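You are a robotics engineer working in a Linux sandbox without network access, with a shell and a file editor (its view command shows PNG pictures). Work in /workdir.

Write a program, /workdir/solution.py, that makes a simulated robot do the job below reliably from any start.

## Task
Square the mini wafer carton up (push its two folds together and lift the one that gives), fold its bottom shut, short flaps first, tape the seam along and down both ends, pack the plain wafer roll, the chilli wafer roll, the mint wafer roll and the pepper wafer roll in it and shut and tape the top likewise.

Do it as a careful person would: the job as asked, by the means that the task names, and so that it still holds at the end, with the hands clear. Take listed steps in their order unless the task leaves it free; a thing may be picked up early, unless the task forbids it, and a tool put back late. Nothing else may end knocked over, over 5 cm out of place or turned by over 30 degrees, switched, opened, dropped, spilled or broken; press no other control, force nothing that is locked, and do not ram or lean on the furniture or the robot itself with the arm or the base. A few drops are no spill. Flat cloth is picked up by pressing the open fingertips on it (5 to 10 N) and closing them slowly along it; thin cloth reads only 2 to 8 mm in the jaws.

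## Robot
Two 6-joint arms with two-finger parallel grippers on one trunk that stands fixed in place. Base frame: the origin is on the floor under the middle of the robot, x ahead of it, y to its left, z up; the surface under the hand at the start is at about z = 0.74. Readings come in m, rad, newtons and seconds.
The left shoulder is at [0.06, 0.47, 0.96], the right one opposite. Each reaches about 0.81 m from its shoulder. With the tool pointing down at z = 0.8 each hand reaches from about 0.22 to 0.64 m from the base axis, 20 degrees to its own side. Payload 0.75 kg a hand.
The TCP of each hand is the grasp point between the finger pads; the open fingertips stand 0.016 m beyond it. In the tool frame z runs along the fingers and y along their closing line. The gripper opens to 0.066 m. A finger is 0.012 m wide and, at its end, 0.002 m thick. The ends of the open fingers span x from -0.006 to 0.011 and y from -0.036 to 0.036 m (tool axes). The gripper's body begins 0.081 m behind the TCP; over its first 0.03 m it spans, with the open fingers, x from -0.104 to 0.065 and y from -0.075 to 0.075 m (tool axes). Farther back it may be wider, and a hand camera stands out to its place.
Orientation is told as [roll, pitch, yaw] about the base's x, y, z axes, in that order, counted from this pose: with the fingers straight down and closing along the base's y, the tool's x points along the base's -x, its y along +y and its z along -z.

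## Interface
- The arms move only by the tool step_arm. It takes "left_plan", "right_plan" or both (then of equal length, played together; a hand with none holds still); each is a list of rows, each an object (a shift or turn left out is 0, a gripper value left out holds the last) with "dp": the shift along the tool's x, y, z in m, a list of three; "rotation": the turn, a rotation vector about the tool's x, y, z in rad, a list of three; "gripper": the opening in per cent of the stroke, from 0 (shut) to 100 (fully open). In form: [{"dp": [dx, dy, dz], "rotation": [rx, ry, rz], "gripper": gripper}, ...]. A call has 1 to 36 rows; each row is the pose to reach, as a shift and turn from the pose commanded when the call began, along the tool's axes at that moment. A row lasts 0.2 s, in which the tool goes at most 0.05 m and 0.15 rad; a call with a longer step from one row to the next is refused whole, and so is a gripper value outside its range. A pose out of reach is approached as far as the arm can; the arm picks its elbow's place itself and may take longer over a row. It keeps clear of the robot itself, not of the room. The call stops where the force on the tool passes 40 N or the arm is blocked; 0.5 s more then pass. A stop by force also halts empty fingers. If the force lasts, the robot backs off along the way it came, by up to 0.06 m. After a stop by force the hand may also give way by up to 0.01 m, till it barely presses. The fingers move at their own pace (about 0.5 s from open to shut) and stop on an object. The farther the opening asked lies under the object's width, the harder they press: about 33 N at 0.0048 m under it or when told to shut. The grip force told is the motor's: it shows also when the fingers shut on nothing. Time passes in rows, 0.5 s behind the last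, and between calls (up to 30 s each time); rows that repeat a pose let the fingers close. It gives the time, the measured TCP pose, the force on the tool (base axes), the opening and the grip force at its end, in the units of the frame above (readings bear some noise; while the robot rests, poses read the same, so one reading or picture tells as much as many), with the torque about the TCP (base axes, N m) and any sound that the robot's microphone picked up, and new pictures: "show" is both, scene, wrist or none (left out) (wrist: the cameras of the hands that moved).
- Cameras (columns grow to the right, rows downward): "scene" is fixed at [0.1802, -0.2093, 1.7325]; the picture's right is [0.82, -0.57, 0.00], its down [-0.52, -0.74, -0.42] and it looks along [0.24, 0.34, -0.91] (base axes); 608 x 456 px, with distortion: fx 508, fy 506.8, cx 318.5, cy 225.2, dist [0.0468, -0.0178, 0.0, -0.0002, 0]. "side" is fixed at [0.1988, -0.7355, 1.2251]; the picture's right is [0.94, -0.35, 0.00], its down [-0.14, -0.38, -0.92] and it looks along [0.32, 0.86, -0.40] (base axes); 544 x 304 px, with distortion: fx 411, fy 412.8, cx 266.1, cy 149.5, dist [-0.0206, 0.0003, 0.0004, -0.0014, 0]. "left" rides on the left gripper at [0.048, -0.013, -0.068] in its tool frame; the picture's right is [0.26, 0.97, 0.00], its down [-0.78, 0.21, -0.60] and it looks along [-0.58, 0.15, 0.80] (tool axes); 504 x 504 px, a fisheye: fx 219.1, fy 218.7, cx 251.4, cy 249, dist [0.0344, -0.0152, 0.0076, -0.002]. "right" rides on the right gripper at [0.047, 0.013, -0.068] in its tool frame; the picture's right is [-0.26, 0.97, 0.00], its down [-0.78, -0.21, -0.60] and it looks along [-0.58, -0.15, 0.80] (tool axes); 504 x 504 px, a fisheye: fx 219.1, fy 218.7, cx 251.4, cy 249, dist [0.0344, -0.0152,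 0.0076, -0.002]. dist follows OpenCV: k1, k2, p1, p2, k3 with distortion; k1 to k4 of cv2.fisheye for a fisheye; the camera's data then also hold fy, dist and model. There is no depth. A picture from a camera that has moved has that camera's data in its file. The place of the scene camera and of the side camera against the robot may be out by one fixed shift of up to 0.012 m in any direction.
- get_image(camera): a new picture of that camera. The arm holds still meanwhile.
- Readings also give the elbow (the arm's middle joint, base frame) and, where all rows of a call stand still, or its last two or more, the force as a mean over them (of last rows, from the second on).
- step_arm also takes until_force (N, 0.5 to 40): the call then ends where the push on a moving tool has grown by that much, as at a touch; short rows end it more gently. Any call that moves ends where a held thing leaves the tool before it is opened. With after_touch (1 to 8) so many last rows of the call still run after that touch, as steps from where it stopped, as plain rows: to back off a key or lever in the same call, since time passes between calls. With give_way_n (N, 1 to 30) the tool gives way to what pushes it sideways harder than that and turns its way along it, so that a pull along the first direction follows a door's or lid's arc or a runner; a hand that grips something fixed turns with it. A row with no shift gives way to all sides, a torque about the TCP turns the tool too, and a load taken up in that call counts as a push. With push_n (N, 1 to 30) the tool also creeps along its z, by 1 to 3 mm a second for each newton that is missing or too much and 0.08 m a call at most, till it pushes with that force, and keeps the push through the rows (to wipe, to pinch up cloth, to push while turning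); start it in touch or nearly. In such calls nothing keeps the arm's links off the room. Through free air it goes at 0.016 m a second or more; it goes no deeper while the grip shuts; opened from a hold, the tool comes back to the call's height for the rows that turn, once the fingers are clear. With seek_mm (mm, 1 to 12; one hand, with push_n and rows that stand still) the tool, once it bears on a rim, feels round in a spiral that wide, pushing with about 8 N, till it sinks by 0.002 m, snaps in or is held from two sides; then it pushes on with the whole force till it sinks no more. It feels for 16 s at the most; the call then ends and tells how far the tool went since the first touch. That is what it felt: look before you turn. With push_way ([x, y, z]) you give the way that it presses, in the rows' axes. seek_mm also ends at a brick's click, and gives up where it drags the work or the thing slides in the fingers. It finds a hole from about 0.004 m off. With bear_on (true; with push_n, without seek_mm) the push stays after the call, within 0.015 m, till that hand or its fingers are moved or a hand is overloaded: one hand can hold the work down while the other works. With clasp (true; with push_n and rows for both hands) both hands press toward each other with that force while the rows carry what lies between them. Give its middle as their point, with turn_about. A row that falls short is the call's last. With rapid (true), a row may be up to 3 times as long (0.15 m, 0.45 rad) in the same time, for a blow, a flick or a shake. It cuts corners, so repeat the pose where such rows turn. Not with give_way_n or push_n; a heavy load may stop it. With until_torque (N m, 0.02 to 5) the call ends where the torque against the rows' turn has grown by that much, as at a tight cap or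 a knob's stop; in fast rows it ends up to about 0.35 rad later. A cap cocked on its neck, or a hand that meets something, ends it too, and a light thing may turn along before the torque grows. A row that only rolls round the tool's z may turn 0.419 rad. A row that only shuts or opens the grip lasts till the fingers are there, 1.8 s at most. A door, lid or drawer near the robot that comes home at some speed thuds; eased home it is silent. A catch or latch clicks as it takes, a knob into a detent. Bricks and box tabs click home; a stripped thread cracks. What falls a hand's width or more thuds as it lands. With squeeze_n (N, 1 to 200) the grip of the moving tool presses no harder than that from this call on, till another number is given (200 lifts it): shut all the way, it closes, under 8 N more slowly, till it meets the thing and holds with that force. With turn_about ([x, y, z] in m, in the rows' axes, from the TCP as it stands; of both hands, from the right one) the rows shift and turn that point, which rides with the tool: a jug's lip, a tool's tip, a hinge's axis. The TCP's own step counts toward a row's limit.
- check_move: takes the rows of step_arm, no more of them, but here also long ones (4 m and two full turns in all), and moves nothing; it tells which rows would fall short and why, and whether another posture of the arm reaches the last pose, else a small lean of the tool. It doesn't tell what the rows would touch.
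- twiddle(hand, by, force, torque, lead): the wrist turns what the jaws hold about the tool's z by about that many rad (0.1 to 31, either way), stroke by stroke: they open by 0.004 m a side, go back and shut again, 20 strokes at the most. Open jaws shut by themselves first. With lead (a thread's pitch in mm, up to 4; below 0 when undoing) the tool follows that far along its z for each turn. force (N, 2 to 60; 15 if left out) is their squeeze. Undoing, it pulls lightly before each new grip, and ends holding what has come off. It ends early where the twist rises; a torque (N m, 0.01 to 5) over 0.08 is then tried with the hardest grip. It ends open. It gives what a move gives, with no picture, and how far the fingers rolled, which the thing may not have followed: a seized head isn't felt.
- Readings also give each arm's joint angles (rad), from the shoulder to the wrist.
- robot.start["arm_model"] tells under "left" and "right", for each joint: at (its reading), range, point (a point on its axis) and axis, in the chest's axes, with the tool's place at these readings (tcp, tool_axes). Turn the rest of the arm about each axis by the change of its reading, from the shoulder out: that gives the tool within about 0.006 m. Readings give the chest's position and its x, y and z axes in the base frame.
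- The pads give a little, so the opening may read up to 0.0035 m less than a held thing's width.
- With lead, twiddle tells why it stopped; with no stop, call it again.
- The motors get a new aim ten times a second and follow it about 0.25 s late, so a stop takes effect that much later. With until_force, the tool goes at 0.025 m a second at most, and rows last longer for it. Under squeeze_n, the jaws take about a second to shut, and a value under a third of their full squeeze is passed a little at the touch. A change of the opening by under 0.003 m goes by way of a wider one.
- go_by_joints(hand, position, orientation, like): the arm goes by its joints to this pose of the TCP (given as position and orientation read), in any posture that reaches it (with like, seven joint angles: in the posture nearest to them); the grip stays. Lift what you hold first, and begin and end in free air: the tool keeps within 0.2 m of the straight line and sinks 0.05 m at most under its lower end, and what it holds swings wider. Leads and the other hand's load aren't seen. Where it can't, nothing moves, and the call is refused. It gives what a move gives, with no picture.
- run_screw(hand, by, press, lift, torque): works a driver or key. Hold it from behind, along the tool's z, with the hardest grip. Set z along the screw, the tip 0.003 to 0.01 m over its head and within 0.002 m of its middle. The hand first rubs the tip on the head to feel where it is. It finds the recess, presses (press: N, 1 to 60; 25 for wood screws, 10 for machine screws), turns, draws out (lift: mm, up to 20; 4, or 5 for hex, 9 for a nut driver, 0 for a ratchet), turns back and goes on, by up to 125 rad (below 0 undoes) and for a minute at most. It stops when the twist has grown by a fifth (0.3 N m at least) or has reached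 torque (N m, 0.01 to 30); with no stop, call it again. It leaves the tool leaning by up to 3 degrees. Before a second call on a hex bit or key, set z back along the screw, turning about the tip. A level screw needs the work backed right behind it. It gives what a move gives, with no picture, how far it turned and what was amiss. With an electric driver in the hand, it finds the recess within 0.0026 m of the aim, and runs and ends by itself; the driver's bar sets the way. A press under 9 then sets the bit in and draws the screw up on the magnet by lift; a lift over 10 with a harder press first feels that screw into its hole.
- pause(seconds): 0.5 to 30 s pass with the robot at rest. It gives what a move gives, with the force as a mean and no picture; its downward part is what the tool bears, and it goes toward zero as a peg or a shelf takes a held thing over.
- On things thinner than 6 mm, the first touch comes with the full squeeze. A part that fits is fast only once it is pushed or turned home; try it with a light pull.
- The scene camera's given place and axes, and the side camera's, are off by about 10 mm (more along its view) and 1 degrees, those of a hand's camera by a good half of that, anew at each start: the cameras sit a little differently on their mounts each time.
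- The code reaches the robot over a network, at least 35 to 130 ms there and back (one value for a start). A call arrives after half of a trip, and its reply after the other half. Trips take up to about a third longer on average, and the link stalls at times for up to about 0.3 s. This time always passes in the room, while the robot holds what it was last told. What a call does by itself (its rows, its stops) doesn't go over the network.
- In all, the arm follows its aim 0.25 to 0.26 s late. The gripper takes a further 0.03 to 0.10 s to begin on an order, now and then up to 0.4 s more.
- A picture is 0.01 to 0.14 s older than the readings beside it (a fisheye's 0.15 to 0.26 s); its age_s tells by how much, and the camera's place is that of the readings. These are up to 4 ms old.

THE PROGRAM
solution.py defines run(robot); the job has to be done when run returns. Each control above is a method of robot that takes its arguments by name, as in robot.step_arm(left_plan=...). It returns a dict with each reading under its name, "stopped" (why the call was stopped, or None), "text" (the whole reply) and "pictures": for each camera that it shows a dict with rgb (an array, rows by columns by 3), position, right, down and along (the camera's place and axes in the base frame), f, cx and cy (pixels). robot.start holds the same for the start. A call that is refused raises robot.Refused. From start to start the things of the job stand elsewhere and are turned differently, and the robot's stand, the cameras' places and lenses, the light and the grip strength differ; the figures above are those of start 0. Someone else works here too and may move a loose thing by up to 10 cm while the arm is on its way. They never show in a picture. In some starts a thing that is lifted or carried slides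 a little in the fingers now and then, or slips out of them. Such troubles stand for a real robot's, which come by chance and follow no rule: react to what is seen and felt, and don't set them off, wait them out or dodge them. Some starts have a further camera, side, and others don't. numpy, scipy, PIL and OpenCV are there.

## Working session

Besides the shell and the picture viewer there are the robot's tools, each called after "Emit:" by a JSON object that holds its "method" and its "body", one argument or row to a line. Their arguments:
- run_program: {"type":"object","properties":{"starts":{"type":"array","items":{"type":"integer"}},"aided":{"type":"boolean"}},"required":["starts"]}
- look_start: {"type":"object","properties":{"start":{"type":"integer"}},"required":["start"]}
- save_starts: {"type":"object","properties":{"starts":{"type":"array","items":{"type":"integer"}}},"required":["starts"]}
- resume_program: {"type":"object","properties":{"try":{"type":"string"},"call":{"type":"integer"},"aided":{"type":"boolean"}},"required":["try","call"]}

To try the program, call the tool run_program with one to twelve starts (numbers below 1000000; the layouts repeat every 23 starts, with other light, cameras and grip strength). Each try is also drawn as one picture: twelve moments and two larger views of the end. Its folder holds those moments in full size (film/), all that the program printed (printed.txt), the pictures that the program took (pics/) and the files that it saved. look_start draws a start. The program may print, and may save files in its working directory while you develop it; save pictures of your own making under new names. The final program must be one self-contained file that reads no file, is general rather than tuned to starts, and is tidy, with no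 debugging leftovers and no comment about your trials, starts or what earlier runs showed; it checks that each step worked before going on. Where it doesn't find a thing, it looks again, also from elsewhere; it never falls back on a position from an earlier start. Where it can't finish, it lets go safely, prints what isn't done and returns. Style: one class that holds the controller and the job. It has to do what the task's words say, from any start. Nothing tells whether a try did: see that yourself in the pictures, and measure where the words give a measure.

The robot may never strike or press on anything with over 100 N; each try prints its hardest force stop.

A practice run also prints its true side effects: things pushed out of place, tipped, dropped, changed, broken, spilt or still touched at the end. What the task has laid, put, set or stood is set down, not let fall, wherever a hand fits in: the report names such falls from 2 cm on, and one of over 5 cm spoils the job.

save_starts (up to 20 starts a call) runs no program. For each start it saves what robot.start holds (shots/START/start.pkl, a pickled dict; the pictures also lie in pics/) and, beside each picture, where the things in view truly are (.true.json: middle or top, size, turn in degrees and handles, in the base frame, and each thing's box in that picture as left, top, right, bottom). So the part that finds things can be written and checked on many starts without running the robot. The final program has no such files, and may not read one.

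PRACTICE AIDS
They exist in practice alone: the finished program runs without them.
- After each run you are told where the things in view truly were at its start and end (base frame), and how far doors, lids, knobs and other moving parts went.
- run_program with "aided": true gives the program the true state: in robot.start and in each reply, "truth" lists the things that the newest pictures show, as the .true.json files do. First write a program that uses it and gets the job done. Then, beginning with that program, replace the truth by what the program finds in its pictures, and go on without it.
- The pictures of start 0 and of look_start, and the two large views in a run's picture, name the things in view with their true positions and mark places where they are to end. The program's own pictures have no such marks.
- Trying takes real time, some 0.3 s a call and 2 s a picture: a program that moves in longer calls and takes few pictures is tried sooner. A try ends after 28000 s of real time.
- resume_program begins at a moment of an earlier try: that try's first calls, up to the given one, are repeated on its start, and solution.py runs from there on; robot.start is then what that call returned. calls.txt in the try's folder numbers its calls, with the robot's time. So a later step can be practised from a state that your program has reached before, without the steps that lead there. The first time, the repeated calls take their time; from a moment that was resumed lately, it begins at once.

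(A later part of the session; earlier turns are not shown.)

```bash
cd /workdir; cat dev/harness.py; grep -n "" runs/112_start71/notes.txt | sed -n '1,400p' | awk -F: '{print}' | cut -c1-200 | tail -120; ls runs/112_start71/state*
```

```text
# ---- development harness (not part of the final program)
import pickle, base64, sys, zlib, time, traceback
np.set_printoptions(precision=4, suppress=True, linewidth=170)
fmt = lambda v, k=0: ','.join(f'{a:.{k}f}' for a in np.ravel(v))
class Dev(CartonJob):
    n = 0; verbose = False; T = {}
    def state(self): return {k: v for k, v in self.__dict__.items() if k not in ('robot', 'reply', 'verbose', 'checking')}
    def mark(self, name=''):
        self.lastreply = {k: v for k, v in self.reply.items() if k not in ('pictures', 'truth')}
        pickle.dump(self.state(), open(f'state_{self.n}.pkl', 'wb'))
        if name: self.log(f'== {name} #{self.n} t={self.reply["time"]:.0f}')
    def call(self, control, **a):
        CartonJob.call(self, control, **a); self.n += 1
        self.moved = [h for h in HANDS if h + '_plan' in a]
    def play(self, tracks, **o):
        s0 = len(self.sounds); f = sys._getframe(1)
        while f.f_code.co_name in ('move', 'shift', 'sweep', 'grip', 'play', 'press', 'release', 'roll_tape'): f = f.f_back
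        who = f.f_code.co_name
        try: CartonJob.play(self, tracks, **o)
        finally:
            L = self.reply; t = f'#{self.n} {who}'
            for h in tracks:
                p, R = self.pose(h); t += f" |{h[0]} {fmt((p+R[:,2]*TIP)*1000)} e={fmt((p-self.aim[h][0])*1000)} F={fmt(L.get(h+'_mean force', L[h+'_wrist_force']))} g={self.gap(h)*1000:.0f}/{L[h+'_finger_force']:.0f}"
            t += ' ' + self.sounds[s0:][:120] + (' STOP ' + L['stopped'][:70] if L['stopped'] else '')
            open('moves.txt', 'a').write(t + '\n'); self.mark()
            if L['stopped'] or (self.verbose and who != 'travel'): print(t)
    def allowed(self, hand, rows):
        n = self.leeway(hand, rows) >= 0; r = CartonJob.allowed(self, hand, rows); self.n += n
        if n and not r: self.note('not allowed', *rows[-1][0])
        return r
    def seen(self, r):
        L = r.get('truth', []); L = L['things'] if isinstance(L, dict) else L
        return {t['name'].replace('mini wafer carton', 'C'): t for t in L}
    def snap(self, hand):
        robot = self.robot; me = self
        class Tap:
            def get_image(s, camera):
                r = robot.get_image(camera=camera); me.T = {**me.T, **me.seen(r)}; me.fresh = me.seen(r); return r
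        self.robot = Tap()
        try: shot = CartonJob.snap(self, hand)
        finally: self.robot = robot
        self.n += 1; shot['n'] = self.n; shot['T'] = self.fresh
        pickle.dump({**shot, 'rgb': cv2.imencode('.png', shot['rgb'])[1]}, open(f'shot_{self.n}.pkl', 'wb')); self.mark()
        return shot
    def describe(self, T):
        a = lambda n: f"{T[n]['now']:.0f}" if n in T else '?'
        o = 'wall ' + next((a(k) for k in ('C left wall', 'C right wall', 'C back wall') if k in T), '?')
        for e in ('bottom', 'top'): o += f" {e[:3]} " + '/'.join(a(f'C {w} {e} flap') for w in ('front', 'back', 'left', 'right'))
        for p, q in (('C', 'C back wall'), ('C left wall', 'C right wall')):
            if p in T and q in T: o += f" c={fmt((np.array(T[p]['centre'])+T[q]['centre'])*500)}"; break
        if 'C' in T: o += f" yaw {T['C']['yaw']:.0f} tilt {T['C']['tilt']}"
        return o
    def truth(self, tag='', cams=('scene', 'side')):
        T = {}
        for c in cams:
            if c in self.cams: T.update(self.seen(self.robot.get_image(camera=c))); self.n += 1
        self.mark(); print(f'#{self.n} {tag}', self.describe(T), self.roller(T)); return T
    def roller(self, T):
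        if not getattr(self, 'held', None) or 'red tape gun' not in T: return ''
        t = T['red tape gun']; p, R = self.pose('right'); o, G = self.gun_frame(self.held); u = heading(self.box['yaw']); B = np.array([u, np.cross(Z, u), Z])
        H = np.array(t['handles'][0]); d = np.array(t['centre']) - H; c = R @ G[:, 2]; d0 = unit(d); n = unit(np.cross(c, d0)); a = d0 * cos(10.3) - n * sin(10.3); b = d0 * sin(10.3) + n * cos(10.3)
        return f"roller {fmt(B @ (H + 0.23 * a - 0.03 * b - self.top()) * 1000)} est {fmt(B @ (p + R @ (o + G @ ROLLER) - self.top()) * 1000)} g={self.gap('right')*1000:.1f}/{self.reply['right_finger_force']:.0f}" 
    checking = True
    def check(self, tag):
        if self.checking: self.truth(tag)
    def log(self, t):
        open('notes.txt', 'a').write(t + '\n')
        if self.checking: print(t)
    def note(self, *a): self.log(f'#{self.n} ' + ' '.join(f'{v:.3f}' if isinstance(v, (float, np.floating)) else str(v) for v in a))
    def fit(self, *a, **k):
        r = CartonJob.fit(self, *a, **k); self.fits = getattr(self, 'fits', [])[-30:] + [r[1]]; return r
    def find_box(self, *c, **k):
        self.T = {}; self.fits = []
        try: CartonJob.find_box(self, *c, **k)
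        finally:
            b = self.box; self.mark(); self.log(f"#{self.n} box {fmt([b['x']*1000,b['y']*1000])} yaw {b['yaw']:.0f} roll {b['roll']} sh {b['shear']:.0f} fl {fmt([b[f] for f in FLAPS])} fit {fmt(self.fits[:4],2)} || {self.describe(self.T)}")
def start(robot):
    if not BLOB:
        j = Dev(robot); j.cams = list(robot.start['pictures']); return j
    j = Dev.__new__(Dev); j.robot = robot; j.__dict__.update(pickle.loads(zlib.decompress(base64.b64decode(BLOB))))
    j.outcomes = getattr(j, 'outcomes', []); j.gun_taken = getattr(j, 'gun_taken', False); j.taped = j.taped or set()
    j.strip_laid = getattr(j, 'strip_laid', False); j.put_down = getattr(j, 'put_down', {})
    j.squarings = getattr(j, 'squarings', 0); j.strips = getattr(j, 'strips', 0); j.misses = getattr(j, 'misses', []) or []; j.long_flaps_set = getattr(j, 'long_flaps_set', min(j.box['near'], j.box['far']) > 40 if j.box else False)
    j.reply = {**getattr(j, 'lastreply', {}), **robot.start}
    return j
def go_on(j, first, count=99):
    """run the stages from the one whose name holds `first`"""
    stages = j.stages(); k = next(k for k, s in enumerate(stages) if first in s[0]); j.stages = lambda: stages[k:k + count]
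    Dev.state = lambda self: {k: v for k, v in self.__dict__.items() if k not in ('robot', 'reply', 'verbose', 'checking', 'stages')}
    j.work()
30:#164 first 12 [1]
31:#167 held 0.891 0.137 0.032 0.146 -49.968 1.335 178.166
32:#174 along 5
33:#177 held 0.871 0.138 0.045 0.147 -49.050 6.639 176.096
34:#179 held 0.867 0.138 0.051 0.145 -48.386 8.845 175.005
35:#179 short -0.002
36:#179 last 0 [1] 0.023 0.062
37:#181 rips snap 1 (0.2086, -0.02, 38)
38:#191 fit_gun 0.999 0.352 -0.408 6.185 0
39:#194 box 383,-94 yaw 144 roll 90 sh 89 fl 90,90,90,90 fit 0.94,0.91 || wall 90 bot 90/90/90/90 top 1/-0/0/? c=387,-93,854 yaw -36 tilt 90
40:#197 approach 0.002 0.927
41:#203 box 380,-37 yaw 91 roll 90 sh 90 fl 90,90,90,90 fit 0.94,0.50 || wall 90 bot 90/90/90/90 top ?/-0/0/-0 c=386,-37,854 yaw -89 tilt 90
42:#206 bare [[]]
43:== tape the bottom #206 t=478
44:#209 bare [[], [[-2.0, 124.0, -132.0], [2.0, -124.0, -132.0]]]
45:#212 approach 0.001 0.923
46:#222 box 372,15 yaw 90 roll 90 sh 90 fl 90,90,90,90 fit 0.93 || wall 90 bot 90/?/90/90 top -0/1/0/-0 c=376,15,782 yaw -90 tilt 90
47:#225 bare [[[0.0, 124.0, -25.0], [-0.0, -124.0, -25.0]], []]
48:#228 box 372,15 yaw 90 roll 90 sh 90 fl 0,0,0,0 fit 0.95 || wall 90 bot 90/?/90/90 top -0/1/0/-0 c=376,15,782 yaw -90 tilt 90
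49:== turn the carton over #228 t=515
50:#230 packed
51:#233 roll 0.286 0.249 99.039 -0.157 0.988 0
52:#236 sits plain 1.000 0.048
53:#237 berth 0.060 1
54:#239 approach 0.002 0.925
55:#240 sits plain 1.000 0.048
56:#246 box 371,14 yaw 90 roll 90 sh 90 fl 0,0,0,0 fit 1.00 || wall 90 bot 90/90/?/90 top -0/1/0/-0 c=376,15,782 yaw -90 tilt 90
57:#248 packed 0.060
58:== pack the plain roll #248 t=551
59:#250 packed 0.060
60:#253 roll 0.366 0.278 86.186 0.067 0.998 0
61:#256 sits chilli 1.000 0.048
62:#257 berth -0.060 0.120
63:#259 approach 0.121 0.710
64:#261 box 336,-109 yaw 68 roll 90 sh 90 fl 0,0,0,0 fit 0.73,0.47,0.62,0.62 || wall 90 bot 90/90/90/? top -0/1/2/-0 c=327,-142,782 yaw -112 tilt 90
65:#275 box 322,-143 yaw 68 roll 90 sh 90 fl 0,0,0,0 fit 0.99 || wall ? bot ?/?/?/? top ?/?/?/?
66:#278 approach 0.001 0.940
67:#284 box 370,18 yaw 90 roll 90 sh 90 fl 0,0,0,0 fit 0.97,0.46 || wall ? bot ?/?/?/? top ?/?/?/?
68:#286 packed 0.060
69:#289 roll 0.368 0.334 86.348 0.064 0.998 0
70:#292 roll 0.368 0.330 86.100 0.068 0.998 0
71:#295 sits chilli 1.000 0.048
72:#296 berth -0.060 0.120
73:#298 approach 0.001 0.993
74:#299 sits chilli 1.000 0.048
75:#305 box 370,17 yaw 91 roll 90 sh 90 fl 0,0,0,0 fit 0.98 || wall 90 bot 90/90/?/90 top -1/1/1/-0 c=375,18,782 yaw -90 tilt 90
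76:#307 packed 0.060 -0.058
77:== pack the chilli roll #307 t=661
78:#309 packed 0.060 -0.058
79:#312 roll 0.467 0.313 77.905 0.210 0.978 0
80:#315 sits mint 1.000 0.049
81:#316 berth 0.000 0.058
82:#318 approach 0.000 0.960
83:#319 sits mint 1.000 0.049
84:#325 box 369,15 yaw 91 roll 90 sh 90 fl 0,0,0,0 fit 0.90 || wall 90 bot 90/90/?/90 top -1/1/1/-0 c=375,18,782 yaw -90 tilt 90
85:#327 packed 0.077 -0.073 0.001
86:== pack the mint roll #327 t=693
87:#329 packed 0.077 -0.075 0.001
88:#331 approach 0.004 0.977
89:#331 room -0.037 -0.025
90:#336 packed 0.097 -0.094 0.031
91:#339 roll 0.563 0.321 75.069 0.258 0.966 -18
92:#342 sits pepper 1.000 0.048
93:#343 berth -0.032 0.062
94:#345 approach 0.106 0.626
95:#347 box 263,-17 yaw 101 roll 90 sh 90 fl 0,0,0,0 fit 0.65,0.40,0.43,1.00 || wall 90 bot 90/?/90/90 top 2/1/1/-0 c=272,-14,782 yaw -79 tilt 90
96:#349 approach 0.000 1.000
97:#350 sits pepper 0.658 0.048
98:#356 box 265,-21 yaw 101 roll 90 sh 90 fl 0,0,0,0 fit 1.00 || wall 90 bot 90/90/90/? top 2/1/1/-0 c=273,-19,782 yaw -79 tilt 90
99:#359 approach 0.004 0.892
100:#365 box 310,16 yaw 92 roll 90 sh 90 fl 0,0,0,0 fit 0.98,0.98 || wall 90 bot 90/?/90/90 top 1/1/1/-0 c=318,16,782 yaw -88 tilt 90
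101:#368 approach 0.003 0.949
102:#374 box 314,16 yaw 91 roll 90 sh 90 fl 0,0,0,0 fit 0.98,0.98 || wall 90 bot 90/?/90/90 top 1/1/1/-0 c=322,17,782 yaw -89 tilt 90
103:#377 approach 0.002 0.937
104:#383 box 317,17 yaw 91 roll 90 sh 90 fl 0,0,0,0 fit 0.98,0.98 || wall 90 bot 90/?/90/90 top 1/1/1/-0 c=325,18,782 yaw -90 tilt 90
105:#386 approach 0.003 0.953
106:#392 box 321,17 yaw 90 roll 90 sh 90 fl 0,0,0,0 fit 0.98,0.98 || wall 90 bot 90/?/90/90 top 1/1/1/-0 c=328,18,782 yaw -90 tilt 90
107:#401 box 323,17 yaw 90 roll 90 sh 90 fl 0,0,0,0 fit 0.85 || wall 90 bot 90/?/90/90 top 1/1/1/-0 c=328,18,782 yaw -90 tilt 90
108:#404 approach 0.003 0.955
109:#410 box 324,17 yaw 90 roll 90 sh 90 fl 0,0,0,0 fit 0.97,0.96 || wall 90 bot 90/?/90/90 top 1/1/1/-0 c=330,18,782 yaw -90 tilt 90
110:#413 approach 0.002 0.955
111:#419 box 326,18 yaw 90 roll 90 sh 90 fl 0,0,0,0 fit 0.91,0.91 || wall 90 bot 90/?/90/90 top 1/1/1/-0 c=332,18,782 yaw -90 tilt 90
112:#422 approach 0.002 0.956
113:#428 box 329,18 yaw 90 roll 90 sh 90 fl 0,0,0,0 fit 0.91,0.90 || wall 90 bot 90/?/90/90 top 1/1/1/-0 c=336,18,782 yaw -90 tilt 90
114:#431 approach 0.002 0.956
115:#437 box 332,17 yaw 90 roll 90 sh 90 fl 0,0,0,0 fit 0.91,0.90 || wall 90 bot 90/?/90/90 top 1/1/1/-0 c=338,18,782 yaw -90 tilt 90
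116:#446 box 333,17 yaw 90 roll 90 sh 90 fl 0,0,0,0 fit 0.86 || wall 90 bot 90/?/90/90 top 1/1/1/-0 c=338,18,782 yaw -90 tilt 90
117:#448 packed 0.099 -0.098 0.038 -0.031
118:== pack the pepper roll #448 t=930
119:#451 approach 0.001 0.913
120:#457 box 334,17 yaw 89 roll 90 sh 90 fl 0,0,56,56 fit 0.88,0.83,0.82,0.76 || wall 90 bot 90/?/90/90 top 1/1/58/57 c=340,18,782 yaw -90 tilt 90
121:== fold the short top flaps #457 t=947
122:#460 approach 0.002 0.866
123:#471 shut left 0.000
124:#474 shut right -0.000
125:#479 box 335,15 yaw 89 roll 90 sh 90 fl 53,52,87,87 fit 1.00,0.94 || wall 90 bot 90/90/90/90 top 52/52/87/87 c=342,15,782 yaw -91 tilt 90
126:== fold the long top flaps #479 t=1003
127:#482 approach 0.001 0.970
128:#488 box 383,-95 yaw 142 roll 90 sh 90 fl 51,52,87,87 fit 0.98,0.44 || wall 90 bot 90/?/90/? top 52/52/87/87 c=388,-94,782 yaw -38 tilt 90
129:#490 fit_gun 0.997 0.352 -0.409 6.271 0
130:#492 gun 0.000 1.000
131:#499 held 0.892 0.135 0.031 0.146 -50.307 0.455 179.602
132:#502 approach 0.001 0.982
133:#505 shut left 0.004
134:#506 held 0.917 0.132 0.033 0.154 -51.699 1.346 178.659
135:#513 first 12 [2]
136:#516 held 0.898 0.131 0.032 0.159 -53.277 1.439 178.665
137:#523 along 6
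138:#526 held 0.880 0.129 0.046 0.162 -53.968 7.092 174.306
139:#528 held 0.883 0.129 0.050 0.161 -53.769 8.873 173.196
140:#530 held 0.875 0.129 0.050 0.161 -53.426 8.493 174.840
141:#530 short 0.005
142:#531 last 1 [4] 0.024 0.017
143:#533 rips snap 1 (0.2086, -0.02, 38)
144:#543 fit_gun 0.994 0.356 -0.409 6.329 0
145:#546 box 383,-95 yaw 142 roll 90 sh 90 fl 79,83,87,87 fit 0.95,0.96 || wall 90 bot 90/?/90/? top 90/90/90/90 c=388,-94,782 yaw -38 tilt 90
146:#549 approach 0.002 0.943
147:#555 box 378,-38 yaw 92 roll 90 sh 90 fl 84,84,87,87 fit 0.97,0.45 || wall 90 bot 90/?/90/90 top 90/90/90/90 c=384,-38,782 yaw -88 tilt 90
148:#558 bare [[]]
149:== tape the top #558 t=1184
runs/112_start71/state_1.pkl
runs/112_start71/state_10.pkl
runs/112_start71/state_100.pkl
runs/112_start71/state_101.pkl
runs/112_start71/state_102.pkl
runs/112_start71/state_104.pkl
runs/112_start71/state_106.pkl
runs/112_start71/state_107.pkl
runs/112_start71/state_108.pkl
runs/112_start71/state_109.pkl
runs/112_start71/state_11.pkl
runs/112_start71/state_110.pkl
runs/112_start71/state_111.pkl
runs/112_start71/state_112.pkl
runs/112_start71/state_113.pkl
runs/112_start71/state_114.pkl
runs/112_start71/state_115.pkl
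runs/112_start71/state_116.pkl
runs/112_start71/state_117.pkl
runs/112_start71/state_118.pkl
runs/112_start71/state_119.pkl
runs/112_start71/state_12.pkl
runs/112_start71/state_120.pkl
runs/112_start71/state_121.pkl
runs/112_start71/state_122.pkl
runs/112_start71/state_123.pkl
runs/112_start71/state_124.pkl
runs/112_start71/state_125.pkl
runs/112_start71/state_127.pkl
runs/112_start71/state_128.pkl
runs/112_start71/state_129.pkl
runs/112_start71/state_13.pkl
runs/112_start71/state_130.pkl
runs/112_start71/state_131.pkl
runs/112_start71/state_132.pkl
runs/112_start71/state_133.pkl
runs/112_start71/state_134.pkl
runs/112_start71/state_135.pkl
runs/112_start71/state_136.pkl
runs/112_start71/state_137.pkl
runs/112_start71/state_138.pkl
runs/112_start71/state_139.pkl
runs/112_start71/state_14.pkl
runs/112_start71/state_140.pkl
runs/112_start71/state_141.pkl
runs/112_start71/state_142.pkl
runs/112_start71/state_143.pkl
runs/112_start71/state_144.pkl
runs/112_start71/state_145.pkl
runs/112_start71/state_146.pkl
runs/112_start71/state_147.pkl
runs/112_start71/state_148.pkl
runs/112_start71/state_149.pkl
runs/112_start71/state_15.pkl
runs/112_start71/state_150.pkl
runs/112_start71/state_151.pkl
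runs/112_start71/state_152.pkl
runs/112_start71/state_153.pkl
runs/112_start71/state_154.pkl
runs/112_start71/state_155.pkl
runs/112_start71/state_156.pkl
runs/112_start71/state_157.pkl
runs/112_start71/state_158.pkl
runs/112_start71/state_159.pkl
runs/112_start71/state_16.pkl
runs/112_start71/state_160.pkl
runs/112_start71/state_161.pkl
runs/112_start71/state_162.pkl
runs/112_start71/state_163.pkl
runs/112_start71/state_164.pkl
runs/112_start71/state_165.pkl
runs/112_start71/state_166.pkl
runs/112_start71/state_167.pkl
runs/112_start71/state_168.pkl
runs/112_start71/state_169.pkl
runs/112_start71/state_17.pkl
runs/112_start71/state_170.pkl
runs/112_start71/state_171.pkl
runs/112_start71/state_172.pkl
runs/112_start71/state_173.pkl
runs/112_start71/state_174.pkl
runs/112_start71/state_175.pkl
runs/112_start71/state_176.pkl
runs/112_start71/state_177.pkl
runs/112_start71/state_178.pkl
runs/112_start71/state_179.pkl
runs/112_start71/state_18.pkl
runs/112_start71/state_180.pkl
runs/112_start71/state_181.pkl
runs/112_start71/state_182.pkl
runs/112_start71/state_183.pkl
runs/112_start71/state_184.pkl
runs/112_start71/state_185.pkl
runs/112_start71/state_186.pkl
runs/112_start71/state_187.pkl
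runs/112_start71/state_188.pkl
runs/112_start71/state_189.pkl
runs/112_start71/state_19.pkl
runs/112_start71/state_190.pkl
runs/112_start71/state_191.pkl
runs/112_start71/state_192.pkl
runs/112_start71/state_193.pkl
runs/112_start71/state_194.pkl
runs/112_start71/state_195.pkl
runs/112_start71/state_196.pkl
runs/112_start71/state_197.pkl
runs/112_start71/state_198.pkl
runs/112_start71/state_199.pkl
runs/112_start71/state_20.pkl
runs/112_start71/state_200.pkl
runs/112_start71/state_201.pkl
runs/112_start71/state_202.pkl
runs/112_start71/state_203.pkl
runs/112_start71/state_204.pkl
runs/112_start71/state_205.pkl
runs/112_start71/state_206.pkl
runs/112_start71/state_207.pkl
runs/112_start71/state_208.pkl
runs/112_start71/state_209.pkl
runs/112_start71/state_21.pkl
runs/112_start71/state_210.pkl
runs/112_start71/state_211.pkl
runs/112_start71/state_212.pkl
runs/112_start71/state_213.pkl
runs/112_start71/state_214.pkl
runs/112_start71/state_215.pkl
runs/112_start71/state_216.pkl
runs/112_start71/state_217.pkl
runs/112_start71/state_218.pkl
runs/112_start71/state_219.pkl
runs/112_start71/state_220.pkl
runs/112_start71/state_221.pkl
runs/112_start71/state_222.pkl
runs/112_start71/state_223.pkl
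runs/112_start71/state_224.pkl
runs/112_start71/state_225.pkl
runs/112_start71/state_226.pkl
runs/112_start71/state_227.pkl
runs/112_start71/state_228.pkl
runs/112_start71/state_229.pkl
runs/112_start71/state_23.pkl
runs/112_start71/state_230.pkl
runs/112_start71/state_232.pkl
runs/112_start71/state_233.pkl
runs/112_start71/state_234.pkl
runs/112_start71/state_235.pkl
runs/112_start71/state_236.pkl
runs/112_start71/state_237.pkl
runs/112_start71/state_238.pkl
runs/112_start71/state_239.pkl
runs/112_start71/state_24.pkl
runs/112_start71/state_240.pkl
runs/112_start71/state_241.pkl
runs/112_start71/state_242.pkl
runs/112_start71/state_243.pkl
runs/112_start71/state_244.pkl
runs/112_start71/state_245.pkl
runs/112_start71/state_246.pkl
runs/112_start71/state_247.pkl
runs/112_start71/state_248.pkl
runs/112_start71/state_249.pkl
runs/112_start71/state_25.pkl
runs/112_start71/state_250.pkl
runs/112_start71/state_252.pkl
runs/112_start71/state_253.pkl
runs/112_start71/state_254.pkl
runs/112_start71/state_255.pkl
runs/112_start71/state_256.pkl
runs/112_start71/state_257.pkl
runs/112_start71/state_258.pkl
runs/112_start71/state_259.pkl
runs/112_start71/state_26.pkl
runs/112_start71/state_260.pkl
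runs/112_start71/state_261.pkl
runs/112_start71/state_262.pkl
runs/112_start71/state_263.pkl
runs/112_start71/state_264.pkl
runs/112_start71/state_265.pkl
runs/112_start71/state_266.pkl
runs/112_start71/state_267.pkl
runs/112_start71/state_268.pkl
runs/112_start71/state_269.pkl
runs/112_start71/state_27.pkl
runs/112_start71/state_270.pkl
runs/112_start71/state_271.pkl
runs/112_start71/state_272.pkl
runs/112_start71/state_273.pkl
runs/112_start71/state_274.pkl
runs/112_start71/state_275.pkl
runs/112_start71/state_276.pkl
runs/112_start71/state_277.pkl
runs/112_start71/state_278.pkl
runs/112_start71/state_279.pkl
runs/112_start71/state_28.pkl
runs/112_start71/state_280.pkl
runs/112_start71/state_281.pkl
runs/112_start71/state_282.pkl
runs/112_start71/state_283.pkl
runs/112_start71/state_284.pkl
runs/112_start71/state_285.pkl
runs/112_start71/state_286.pkl
runs/112_start71/state_288.pkl
runs/112_start71/state_289.pkl
runs/112_start71/state_29.pkl
runs/112_start71/state_291.pkl
runs/112_start71/state_292.pkl
runs/112_start71/state_293.pkl
runs/112_start71/state_294.pkl
runs/112_start71/state_295.pkl
runs/112_start71/state_296.pkl
runs/112_start71/state_297.pkl
runs/112_start71/state_298.pkl
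runs/112_start71/state_299.pkl
runs/112_start71/state_30.pkl
runs/112_start71/state_300.pkl
runs/112_start71/state_301.pkl
runs/112_start71/state_302.pkl
runs/112_start71/state_303.pkl
runs/112_start71/state_304.pkl
runs/112_start71/state_305.pkl
runs/112_start71/state_306.pkl
runs/112_start71/state_307.pkl
runs/112_start71/state_308.pkl
runs/112_start71/state_309.pkl
runs/112_start71/state_31.pkl
runs/112_start71/state_311.pkl
runs/112_start71/state_312.pkl
runs/112_start71/state_313.pkl
runs/112_start71/state_314.pkl
runs/112_start71/state_315.pkl
runs/112_start71/state_316.pkl
runs/112_start71/state_317.pkl
runs/112_start71/state_318.pkl
runs/112_start71/state_319.pkl
runs/112_start71/state_32.pkl
runs/112_start71/state_320.pkl
runs/112_start71/state_321.pkl
runs/112_start71/state_322.pkl
runs/112_start71/state_323.pkl
runs/112_start71/state_324.pkl
runs/112_start71/state_325.pkl
runs/112_start71/state_326.pkl
runs/112_start71/state_327.pkl
runs/112_start71/state_328.pkl
runs/112_start71/state_329.pkl
runs/112_start71/state_33.pkl
runs/112_start71/state_330.pkl
runs/112_start71/state_331.pkl
runs/112_start71/state_332.pkl
runs/112_start71/state_333.pkl
runs/112_start71/state_334.pkl
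runs/112_start71/state_335.pkl
runs/112_start71/state_336.pkl
runs/112_start71/state_338.pkl
runs/112_start71/state_339.pkl
runs/112_start71/state_34.pkl
runs/112_start71/state_340.pkl
runs/112_start71/state_341.pkl
runs/112_start71/state_342.pkl
runs/112_start71/state_343.pkl
runs/112_start71/state_344.pkl
runs/112_start71/state_345.pkl
runs/112_start71/state_346.pkl
runs/112_start71/state_347.pkl
runs/112_start71/state_348.pkl
runs/112_start71/state_349.pkl
runs/112_start71/state_35.pkl
runs/112_start71/state_350.pkl
runs/112_start71/state_351.pkl
runs/112_start71/state_352.pkl
runs/112_start71/state_353.pkl
runs/112_start71/state_354.pkl
runs/112_start71/state_355.pkl
runs/112_start71/state_356.pkl
runs/112_start71/state_357.pkl
runs/112_start71/state_358.pkl
runs/112_start71/state_359.pkl
runs/112_start71/state_36.pkl
runs/112_start71/state_360.pkl
runs/112_start71/state_361.pkl
runs/112_start71/state_362.pkl
runs/112_start71/state_363.pkl
runs/112_start71/state_364.pkl
runs/112_start71/state_365.pkl
runs/112_start71/state_366.pkl
runs/112_start71/state_367.pkl
runs/112_start71/state_368.pkl
runs/112_start71/state_369.pkl
runs/112_start71/state_37.pkl
runs/112_start71/state_370.pkl
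runs/112_start71/state_371.pkl
runs/112_start71/state_372.pkl
runs/112_start71/state_373.pkl
runs/112_start71/state_374.pkl
runs/112_start71/state_375.pkl
runs/112_start71/state_376.pkl
runs/112_start71/state_377.pkl
runs/112_start71/state_378.pkl
runs/112_start71/state_379.pkl
runs/112_start71/state_38.pkl
runs/112_start71/state_380.pkl
runs/112_start71/state_381.pkl
runs/112_start71/state_382.pkl
runs/112_start71/state_383.pkl
runs/112_start71/state_384.pkl
runs/112_start71/state_385.pkl
runs/112_start71/state_386.pkl
runs/112_start71/state_387.pkl
runs/112_start71/state_388.pkl
runs/112_start71/state_389.pkl
runs/112_start71/state_39.pkl
runs/112_start71/state_390.pkl
runs/112_start71/state_391.pkl
runs/112_start71/state_392.pkl
runs/112_start71/state_393.pkl
runs/112_start71/state_394.pkl
runs/112_start71/state_395.pkl
runs/112_start71/state_396.pkl
runs/112_start71/state_397.pkl
runs/112_start71/state_398.pkl
runs/112_start71/state_399.pkl
runs/112_start71/state_4.pkl
runs/112_start71/state_40.pkl
runs/112_start71/state_400.pkl
runs/112_start71/state_401.pkl
runs/112_start71/state_402.pkl
runs/112_start71/state_403.pkl
runs/112_start71/state_404.pkl
runs/112_start71/state_405.pkl
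runs/112_start71/state_406.pkl
runs/112_start71/state_407.pkl
runs/112_start71/state_408.pkl
runs/112_start71/state_409.pkl
runs/112_start71/state_41.pkl
runs/112_start71/state_410.pkl
runs/112_start71/state_411.pkl
runs/112_start71/state_412.pkl
runs/112_start71/state_413.pkl
runs/112_start71/state_414.pkl
runs/112_start71/state_415.pkl
runs/112_start71/state_416.pkl
runs/112_start71/state_417.pkl
runs/112_start71/state_418.pkl
runs/112_start71/state_419.pkl
runs/112_start71/state_42.pkl
runs/112_start71/state_420.pkl
runs/112_start71/state_421.pkl
runs/112_start71/state_422.pkl
runs/112_start71/state_423.pkl
runs/112_start71/state_424.pkl
runs/112_start71/state_425.pkl
runs/112_start71/state_426.pkl
runs/112_start71/state_427.pkl
runs/112_start71/state_428.pkl
runs/112_start71/state_429.pkl
runs/112_start71/state_43.pkl
runs/112_start71/state_430.pkl
runs/112_start71/state_431.pkl
runs/112_start71/state_432.pkl
runs/112_start71/state_433.pkl
runs/112_start71/state_434.pkl
runs/112_start71/state_435.pkl
runs/112_start71/state_436.pkl
runs/112_start71/state_437.pkl
runs/112_start71/state_438.pkl
runs/112_start71/state_439.pkl
runs/112_start71/state_44.pkl
runs/112_start71/state_440.pkl
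runs/112_start71/state_441.pkl
runs/112_start71/state_442.pkl
runs/112_start71/state_443.pkl
runs/112_start71/state_444.pkl
runs/112_start71/state_445.pkl
runs/112_start71/state_446.pkl
runs/112_start71/state_447.pkl
runs/112_start71/state_448.pkl
runs/112_start71/state_449.pkl
runs/112_start71/state_45.pkl
runs/112_start71/state_450.pkl
runs/112_start71/state_451.pkl
runs/112_start71/state_452.pkl
runs/112_start71/state_453.pkl
runs/112_start71/state_454.pkl
runs/112_start71/state_455.pkl
runs/112_start71/state_456.pkl
runs/112_start71/state_457.pkl
runs/112_start71/state_458.pkl
runs/112_start71/state_459.pkl
runs/112_start71/state_46.pkl
runs/112_start71/state_460.pkl
runs/112_start71/state_461.pkl
runs/112_start71/state_462.pkl
runs/112_start71/state_463.pkl
runs/112_start71/state_464.pkl
runs/112_start71/state_465.pkl
runs/112_start71/state_466.pkl
runs/112_start71/state_467.pkl
runs/112_start71/state_468.pkl
runs/112_start71/state_469.pkl
runs/112_start71/state_47.pkl
runs/112_start71/state_470.pkl
runs/112_start71/state_471.pkl
runs/112_start71/state_472.pkl
runs/112_start71/state_473.pkl
runs/112_start71/state_474.pkl
runs/112_start71/state_476.pkl
runs/112_start71/state_477.pkl
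runs/112_start71/state_478.pkl
runs/112_start71/state_479.pkl
runs/112_start71/state_48.pkl
runs/112_start71/state_480.pkl
runs/112_start71/state_481.pkl
runs/112_start71/state_482.pkl
runs/112_start71/state_483.pkl
runs/112_start71/state_484.pkl
runs/112_start71/state_485.pkl
runs/112_start71/state_486.pkl
runs/112_start71/state_487.pkl
runs/112_start71/state_488.pkl
runs/112_start71/state_489.pkl
runs/112_start71/state_49.pkl
runs/112_start71/state_490.pkl
runs/112_start71/state_491.pkl
runs/112_start71/state_492.pkl
runs/112_start71/state_493.pkl
runs/112_start71/state_494.pkl
runs/112_start71/state_495.pkl
runs/112_start71/state_496.pkl
runs/112_start71/state_497.pkl
runs/112_start71/state_498.pkl
runs/112_start71/state_499.pkl
runs/112_start71/state_5.pkl
runs/112_start71/state_50.pkl
runs/112_start71/state_500.pkl
runs/112_start71/state_501.pkl
runs/112_start71/state_502.pkl
runs/112_start71/state_503.pkl
runs/112_start71/state_504.pkl
runs/112_start71/state_505.pkl
runs/112_start71/state_506.pkl
runs/112_start71/state_507.pkl
runs/112_start71/state_508.pkl
runs/112_start71/state_509.pkl
runs/112_start71/state_51.pkl
runs/112_start71/state_510.pkl
runs/112_start71/state_511.pkl
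runs/112_start71/state_512.pkl
runs/112_start71/state_513.pkl
runs/112_start71/state_514.pkl
runs/112_start71/state_515.pkl
runs/112_start71/state_516.pkl
runs/112_start71/state_517.pkl
runs/112_start71/state_518.pkl
runs/112_start71/state_519.pkl
runs/112_start71/state_52.pkl
runs/112_start71/state_520.pkl
runs/112_start71/state_521.pkl
runs/112_start71/state_522.pkl
runs/112_start71/state_523.pkl
runs/112_start71/state_524.pkl
runs/112_start71/state_525.pkl
runs/112_start71/state_526.pkl
runs/112_start71/state_527.pkl
runs/112_start71/state_528.pkl
runs/112_start71/state_529.pkl
runs/112_start71/state_53.pkl
runs/112_start71/state_530.pkl
runs/112_start71/state_531.pkl
runs/112_start71/state_532.pkl
runs/112_start71/state_533.pkl
runs/112_start71/state_534.pkl
runs/112_start71/state_535.pkl
runs/112_start71/state_536.pkl
runs/112_start71/state_537.pkl
runs/112_start71/state_538.pkl
runs/112_start71/state_539.pkl
runs/112_start71/state_54.pkl
runs/112_start71/state_540.pkl
runs/112_start71/state_541.pkl
runs/112_start71/state_542.pkl
runs/112_start71/state_543.pkl
runs/112_start71/state_544.pkl
runs/112_start71/state_545.pkl
runs/112_start71/state_546.pkl
runs/112_start71/state_547.pkl
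runs/112_start71/state_548.pkl
runs/112_start71/state_549.pkl
runs/112_start71/state_55.pkl
runs/112_start71/state_550.pkl
runs/112_start71/state_551.pkl
runs/112_start71/state_552.pkl
runs/112_start71/state_553.pkl
runs/112_start71/state_554.pkl
runs/112_start71/state_555.pkl
runs/112_start71/state_556.pkl
runs/112_start71/state_557.pkl
runs/112_start71/state_558.pkl
runs/112_start71/state_559.pkl
runs/112_start71/state_56.pkl
runs/112_start71/state_560.pkl
runs/112_start71/state_561.pkl
runs/112_start71/state_562.pkl
runs/112_start71/state_563.pkl
runs/112_start71/state_564.pkl
runs/112_start71/state_57.pkl
runs/112_start71/state_58.pkl
runs/112_start71/state_59.pkl
runs/112_start71/state_60.pkl
runs/112_start71/state_61.pkl
runs/112_start71/state_62.pkl
runs/112_start71/state_63.pkl
runs/112_start71/state_65.pkl
runs/112_start71/state_66.pkl
runs/112_start71/state_67.pkl
runs/112_start71/state_68.pkl
runs/112_start71/state_69.pkl
runs/112_start71/state_7.pkl
runs/112_start71/state_70.pkl
runs/112_start71/state_71.pkl
runs/112_start71/state_72.pkl
runs/112_start71/state_73.pkl
runs/112_start71/state_74.pkl
runs/112_start71/state_75.pkl
runs/112_start71/state_76.pkl
runs/112_start71/state_77.pkl
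runs/112_start71/state_78.pkl
runs/112_start71/state_79.pkl
runs/112_start71/state_8.pkl
runs/112_start71/state_80.pkl
runs/112_start71/state_81.pkl
runs/112_start71/state_82.pkl
runs/112_start71/state_83.pkl
runs/112_start71/state_84.pkl
runs/112_start71/state_85.pkl
runs/112_start71/state_86.pkl
runs/112_start71/state_87.pkl
runs/112_start71/state_88.pkl
runs/112_start71/state_89.pkl
runs/112_start71/state_9.pkl
runs/112_start71/state_90.pkl
runs/112_start71/state_91.pkl
runs/112_start71/state_92.pkl
runs/112_start71/state_93.pkl
runs/112_start71/state_94.pkl
runs/112_start71/state_95.pkl
runs/112_start71/state_96.pkl
runs/112_start71/state_97.pkl
runs/112_start71/state_98.pkl
runs/112_start71/state_99.pkl
```

```bash
cd /workdir; cat src/6_tape.py
```

```text
    # ------------------------------------------------------------------ taping

    def lift_row(self, gun, angle, up=0.0, gap=None):
        """The hand over the gun's handle, `angle` along the arc on which the gun's nose stays on the table.
        It is turned against the handle as far as the wrist's range asks."""
        origin, axes = self.gun_frame(gun)

        def pose(yaw, angle):
            arc = (heading(yaw) * (1 - cos(angle)) + Z * sin(angle)) * 0.2
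            return origin + axes[:, 0] * GUN_GRASP + arc + Z * (up - 0.003), frame(-Z, heading(yaw))

        yaw = next((yaw for yaw in gun['yaw'] - np.arange(30)
                    if self.leeway('right', [pose(yaw, 0), pose(yaw, 50)]) > 0.04), gun['yaw'])
        return *pose(yaw, angle), gap

    def find_gun(self):
        """Look for the gun. Where someone else has moved it, that is its place from now on."""
        last, (origin, axes) = self.gun, self.gun_frame(self.gun)
        self.gun = self.search('right', 'tape gun', self.fit_gun, origin + axes[:, 0] * 0.05)
        if not self.gun_taken and self.gun_astray(last, 0.022, 10):
            self.gun_place = self.gun

    def gun_astray(self, place, shift=0.033, swing=22):
        """Whether the gun's middle lies more than `shift` from a place, or is turned by more than `swing`."""
        poses = [(origin + axes[:, 0] * GUN_MIDDLE, axes) for origin, axes in map(self.gun_frame, (self.gun, place))]
        return bool((np.array(distance(*poses)) > (shift, math.radians(swing))).any())

    def grasp_gun(self, row, squeeze):
        """Shut the right hand on the handle at a row, having seen from above that the gun still lies there."""
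        position, axes, _ = row
        self.travel({'right': (position + Z * 0.12, axes, STROKE)})
        seen, fitting = self.fit([self.snap('right')], self.lying_gun, self.gun, {'x': 0.02, 'y': 0.02, 'yaw': 5})
        moved = distance(self.gun_frame(seen), self.gun_frame(self.gun))[0]
        self.note('gun', moved, fitting)
        if fitting < 0.7 or moved > 0.01:
            raise RuntimeError('the gun has moved')
        self.move({'right': (position + Z * 0.06, axes, None)})
        self.move({'right': row}, speed=0.01, hold=2, until_force=14)
        self.grip('right', 0, squeeze_n=squeeze)
        if not 0.016 < self.gap('right') < 0.03:
            self.let_go('right', STROKE)
            raise RuntimeError('the handle is not between the fingers')
        self.gun_taken = True

    def lay_gun(self, rows):
        """Lay the held gun in its place along some rows, and see that it lies there."""
        self.travel({'right': (rows[0][0] + Z * 0.07, *rows[0][1:])})
        self.move({'right': rows}, speed=0.012, push={'right': 0 * Z}, hold=2)
        self.let_go('right', 0.05)
        self.gun = self.gun_place
        self.shift({'right': Z * 0.14})
        self.find_gun()
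        self.gun_taken = self.gun_astray(self.gun_place)

    def tail_row(self, gun, way, lean=0, angle=0, up=0.0):
        """The hand round the gun's tail, `angle` along the arc on which the gun's nose stays on the table.
        It faces one `way` or the other, and its fingers `lean` toward the nose."""
        (origin, axes), ahead = self.gun_frame(gun), heading(gun['yaw'])
        return (origin - axes[:, 0] * 0.038 + (ahead * (1 - cos(angle)) + Z * sin(angle)) * 0.28 + Z * up,
                frame(ahead * sin(lean) - Z * cos(lean), ahead * way), None)

    def tail_rows(self, way, lean):
        """Rows that draw the gun up by its tail until it hangs, and rows that lay it in its place the right side up."""
        start, upright = self.tail_row(self.gun, way, lean), self.tail_row(self.gun, way, up=0.32)
        out = self.wrist('right', upright) * [1, 1, 0]
        hanging = upright[0] + unit(out) * np.clip(np.linalg.norm(out), 0.27, 0.44) - out, upright[1]
        return ([start] + [(*pose, None) for pose in between(start, hanging, 8)],
                [self.tail_row(self.gun_place, -way if self.gun['roll'] else way, min(32, angle * 0.55), angle, 0.012)
                 for angle in range(80, -1, -10)])

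    def make_way(self):
        """Find the dropped gun, and slide the carton aside if the gun lies by it or does not show."""
        try:
            self.find_gun()
        except RuntimeError:
            self.bring_to(ASIDE_SITES[0])
        else:
            handle = self.lying_gun(self.gun)[0][0]
            if self.apart(self.box, handle) > 0.11:
                return
            self.bring_to(max(ASIDE_SITES, key=lambda site: self.apart(
                {**self.box, **dict(zip(('x', 'y', 'yaw'), site))}, handle)))
        self.find_gun()

    def recover_gun(self):
        """Take a dropped gun up by its tail, let it hang, and lay it in its place again."""
        def merit(option):
            up, down = self.tail_rows(*option)
            room = min(self.clearance('right', row)[[1, 2, 4]].min() for row in up)
            return min(room, 0.02) + 0.1 * min(self.leeway('right', up), self.leeway('right', down), 0.1) \
                - 0.0001 * abs(option[1])

        self.make_way()
        if not self.gun_astray(self.gun_place):
            self.gun_taken = False
            return
        options = sorted(((way, lean) for way in (1, -1) for lean in range(-45, 46, 15)), key=merit, reverse=True)
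        up, down = self.tail_rows(*next((option for option in options
                                         if self.allowed('right', self.tail_rows(*option)[0][::-4])), options[0]))
        self.grasp_gun(up[0], 12)
        self.load['right'] = slab(Z * 0.15, X * 0.05, Y * 0.06, Z * 0.13)
        self.put_down['right'] = 'lay_gun', down
        self.move({'right': up}, speed=0.012, push={'right': Z * GUN_WEIGHT}, hold=4)
        self.check('hanging')
        self.grip('right', 0, squeeze_n=200)
        self.lay_gun(down)

    def hold_gun(self, held):
        origin, axes = self.gun_frame(held)
        self.held = held
        self.load['right'] = np.vstack([part[::3] for part, _ in self.gun_parts(held)] + [origin + axes @ ROLLER])

    def see_held_gun(self, give=1):
        """Measure how the gun sits in the right hand's fingers, which it may pry open by about `give` degrees."""
        if not 0.016 < self.gap('right') < 0.032:
            raise RuntimeError('the gun is not in the hand')
        shot = self.snap('right')
        position, axes = forward('right', shot['q'] + self.offset['right'])

        def parts(gun):
            return [(position + part @ axes.T, colour) for part, colour in self.gun_parts(gun)[1:]]

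        held, fitting = self.fit([shot], parts, self.held, {
            'x': 0.01, 'z': 0.01, 'pitch': 8, 'y': 0.002, 'yaw': give, 'roll': give})
        self.hold_gun(held)
        self.note('held', fitting, *self.load['right'][-1], self.held['pitch'], self.held['yaw'], self.held['roll'])
        if fitting < 0.7 or self.held['pitch'] > (-42 if give == 1 else -25):
            raise RuntimeError('the gun does not sit well in the hand')

    def take_gun(self):
        """Grasp the handle and lift it, so that the gun swings in the fingers until its tail meets the hand."""
        self.find_gun()
        self.put_down['right'] = 'lay_gun', [self.lift_row(self.gun_place, angle) for angle in range(50, -1, -10)]
        self.grasp_gun(self.lift_row(self.gun, 0), 18)
        self.hold_gun(dict(x=-GUN_GRASP * cos(51), y=0, z=-GUN_GRASP * sin(51), yaw=0, pitch=-51, roll=180))
        self.move({'right': [self.lift_row(self.gun, angle) for angle in range(10, 51, 10)]}, speed=0.015,
                  push={'right': Z * GUN_WEIGHT})
        self.grip('right', 0, squeeze_n=200)
        self.move({'right': self.lift_row(self.gun, 50, 0.08)}, hold=2)
        self.see_held_gun()

    def top(self):
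        return self.box_frame(self.box)[0] + Z * (LONG_HINGE + CARD / 2)

    def roller_row(self, along, up, lean, twist=0, skew=0):
        """The row that has the gun's roller `along` the seam and `up` over the top, with the handle leaning ahead
        and `skew` to the seam. `twist` turns the wrist on, to make up for the give of the wrist and the fingers."""
        ahead, way = heading(self.box['yaw']), heading(self.box['yaw'] + skew)
        nose, roll = -Z * cos(lean) - way * sin(lean), Z * sin(lean) - way * cos(lean)
        origin, held = self.gun_frame(self.held)
        axes = np.column_stack([nose, roll, np.cross(nose, roll)]) @ held.T
        return (self.top() + ahead * along + Z * up - axes @ (origin + held @ ROLLER),
                axes @ about_z(math.radians(twist)), None)

    def roll_tape(self, keys, push=0, speed=0.008):
        """Take the roller through some (along, up, lean, twist). Gives how many rips of tape were heard."""
        before = self.sounds.count('rip')
        self.move({'right': [self.roller_row(*key) for key in keys]}, speed, 0.05, push={'right': Z * GUN_WEIGHT + push},
                  rise=3)
        return self.sounds.count('rip') - before

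    def hold_seam(self):
        """Press both long flaps shut with the left hand, a fingertip on each."""
        ahead = heading(self.box['yaw'])

        def row(hand, angle, up):
            return tip_at(self.top() + ahead * 0.04 + Z * (0.055 * cos(angle) + up),
                          frame(-ahead * sin(35) - Z * cos(35), -Z), WIDTH - 0.002 - 0.11 * sin(angle))

        self.approach_box(lambda hand: row(hand, 50, 0.06), ['left'])
        self.sweep(row, [(50, 0.06), (50, 0.008)], 4, ['left'])
        self.sweep(row, [(50, 0.008), (60, 0.005), (72, 0.003), (90, 0.002)], 2, ['left'], push={'left': -Z * 12})
        self.press({'left': -Z * 14})
        self.feel_shut('left')

    def hold_edge(self):
        """Hold the carton down at its far edge, out of the gun's way."""
        ahead, far = heading(self.box['yaw']), heading(self.box['yaw'] - 90)
        axes, spot = frame(-heading(80) * sin(50) - Z * cos(50), Z), self.top() + far * 0.058
        self.release({'left': Z * 0.05 + ahead * 0.02})
        self.move({'left': (self.aim['left'][0] + Y * 0.08 + Z * 0.03, self.aim['left'][1], 0)})
        self.move({'left': [tip_at(spot + Z * 0.05 + (far + ahead) * 0.03, axes), tip_at(spot + Z * 0.02, axes)]})
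        self.move({'left': tip_at(spot + Z * 0.004, axes)}, speed=0.004, push={'left': -Z * 14})

    def tape_first_end(self):
        """Press the roller on the right end wall, harder until the tape rips off the roll, and roll it down and up.
        Tells whether tape was drawn on the way down."""
        push, wall, passes = heading(self.box['yaw']) * 5, END + ROLLER_RADIUS, []

        def press(twist, up):
            return self.roll_tape([(twist / 5000 - wall, up, -18, twist)], push, 0.004)

        self.roll_tape([(-wall - 0.03, 0.03, -15), (-wall - 0.015, -0.01, -18)], speed=0.015)
        for twist in range(3, 22, 3):
            if passes or press(twist, -0.01):
                press(twist + 2, -0.023)
                passes.append(press(twist + 2, -0.045))
                if passes[-1] or len(passes) > 3:
                    break
        self.note('first', twist, passes)
        if not passes:
            raise RuntimeError('the tape does not take on the first end')
        press(twist + 2, -0.002)
        self.roll_tape([(-wall - 0.012, 0.03, -8), (0.008 - END, 0.028, 8)], speed=0.006)
        return any(passes)

    def tape_along(self):
        """Roll along the seam; half way, the left hand makes way for the gun."""
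        self.see_held_gun()
        rips = self.roll_tape([(0.008 - END, ROLLER_RADIUS, 8)], -Z * 6, 0.004)
        rips += self.roll_tape([(-0.015, ROLLER_RADIUS, 3)], -Z * 6)
        self.hold_edge()
        rips += self.roll_tape([(0.03, ROLLER_RADIUS, 11), (END - 0.003, ROLLER_RADIUS, 14)], -Z * 6)
        self.note('along', rips)
        return rips > 3

    def tape_last_end(self):
        """Press the roller on the left end wall and roll it down. The gun yields in the fingers, so it is looked at
        and aimed anew for each harder press. Tells whether tape was drawn on the way down."""
        push, wall, passes = -heading(self.box['yaw']) * 5, END + ROLLER_RADIUS, []

        def press(harder, *heights):
            return self.roll_tape([(wall - 0.002 - 0.001 * harder, up, 64 - 3 * ramp(-up, 0.046, 0.058), -5 - harder, 3)
                                   for up in heights], push, 0.004)

        def roll_down(harder):
            rips = press(harder, -0.026, -0.046)
            self.see_held_gun(8)
            position, axes = self.pose('right')
            short = (position + axes @ self.load['right'][-1] - self.top())[2] + 0.045
            self.note('short', short)
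            self.check('down')
            return rips + (press(harder, -0.05 - min(short, 0.01)) if short > 0 else 0)

        self.roll_tape([(END + 0.005, 0.027, 20), (wall + 0.008, 0.02, 55, 0, 3), (wall + 0.012, -0.012, 64, 0, 3)])
        for harder in range(9):
            ripped = press(harder, -0.024 if passes else -0.014)
            self.see_held_gun(8)
            if ripped or passes:
                passes.append(roll_down(harder))
                self.check('end')
                if passes[-1] or len(passes) > 2:
                    break
        self.note('last', harder, passes, self.gap('right'), self.clearance('right', self.pose('right'))[1])
        return any(passes)

    def cut_tape(self):
        """Draw the gun away from the left end wall until the tape snaps."""
        wall, before = END + ROLLER_RADIUS, self.sounds.count('snap')
        self.roll_tape([(wall + 0.015, -0.042, 57), (wall + 0.05, -0.03, 45)])
        for key in ((wall + 0.07, -0.02, 38), (wall + 0.08, -0.005, 33), (wall + 0.09, 0.02, 30), (wall + 0.09, 0.05, 25)):
            self.roll_tape([key])
            if self.sounds.count('snap') > before:
                break
        self.note('rips', 'snap', self.sounds.count('snap') - before, key)
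        self.roll_tape([(wall + 0.06, 0.07, 20)], speed=0.02)

    def tape_seam(self):
        """Draw one strip up the right end, along the seam and down the left end, and cut it."""
        self.travel({'right': self.roller_row(-END - 0.065, 0.06, -5)})
        self.hold_seam()
        self.expect(dict.fromkeys(FLAPS, 90), {})
        self.see_held_gun()
        laid = [self.tape_first_end(), self.tape_along()]
        unstrained = self.held
        laid.append(self.tape_last_end())
        self.strips += 1
        self.strip_laid = all(laid) or self.strips > 2
        self.hold_gun({**self.held, 'yaw': unstrained['yaw'], 'roll': unstrained['roll'], 'y': unstrained['y']})
        self.cut_tape()
        self.release({'left': Y * 0.05 + Z * 0.08})
        self.travel({'left': self.rest_pose('left', STROKE)})
        self.roll_tape([(0.05, 0.08, 10), (-END - 0.015, 0.07, 0)], speed=0.03)

    def tape_ends(self, height):
        """A spot in the middle of each end wall: its place, the way the tape runs there and the hands that see it."""
        middle = np.array([self.box['x'], self.box['y'], height])
        return [(middle + heading(self.box['yaw']) * SIDE[hand] * END, Z, [hand]) for hand in HANDS]

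    def tape_run(self):
        """Spots all along the seam and down both ends; rather than go on adding strips, shorter ends will do."""
        along, top = heading(self.box['yaw']), self.top()
        return ([(top + along * run, along, HANDS) for run in np.linspace(-0.108, 0.108, 9)]
                + self.tape_ends(top[2] - 0.014) + self.tape_ends(top[2] - (0.03 if self.strips > 2 else 0.048)))

    def find_tape(self, *runs):
        """The number of the first run of spots that shows tape at every spot, or None."""
        across = heading(self.box['yaw'] - 90)

        def shows(shot, spot, way):
            points = self.grid(spot - across * 0.056 - way * 0.004, across * 0.002, way * 0.002, 57, 5)
            tints = np.diff(np.log(self.sample(shot, points) + 8.0), axis=-1)
            middle, *sides = (np.median(tints[:, first:first + 11], axis=(0, 1)) for first in (23, 0, 46))
            return np.linalg.norm(sides - middle, axis=1).min() > 0.05

        for lean, bearing in ((60, -15), (50, 10), (66, -35)):
            shots = self.look(HANDS, self.box_frame(self.box)[0], 0.32, lean, bearing)
            runs = [[(spot, way, hands) for spot, way, hands in run
                     if not any(shows(shot, spot, way) for shot in shots if shot['hand'] in hands)] for run in runs]
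            self.note('bare', [[np.round((spot - self.top()) * 1000).tolist() for spot, *_ in run] for run in runs])
            if [] in runs:
                return runs.index([])
        return None
```

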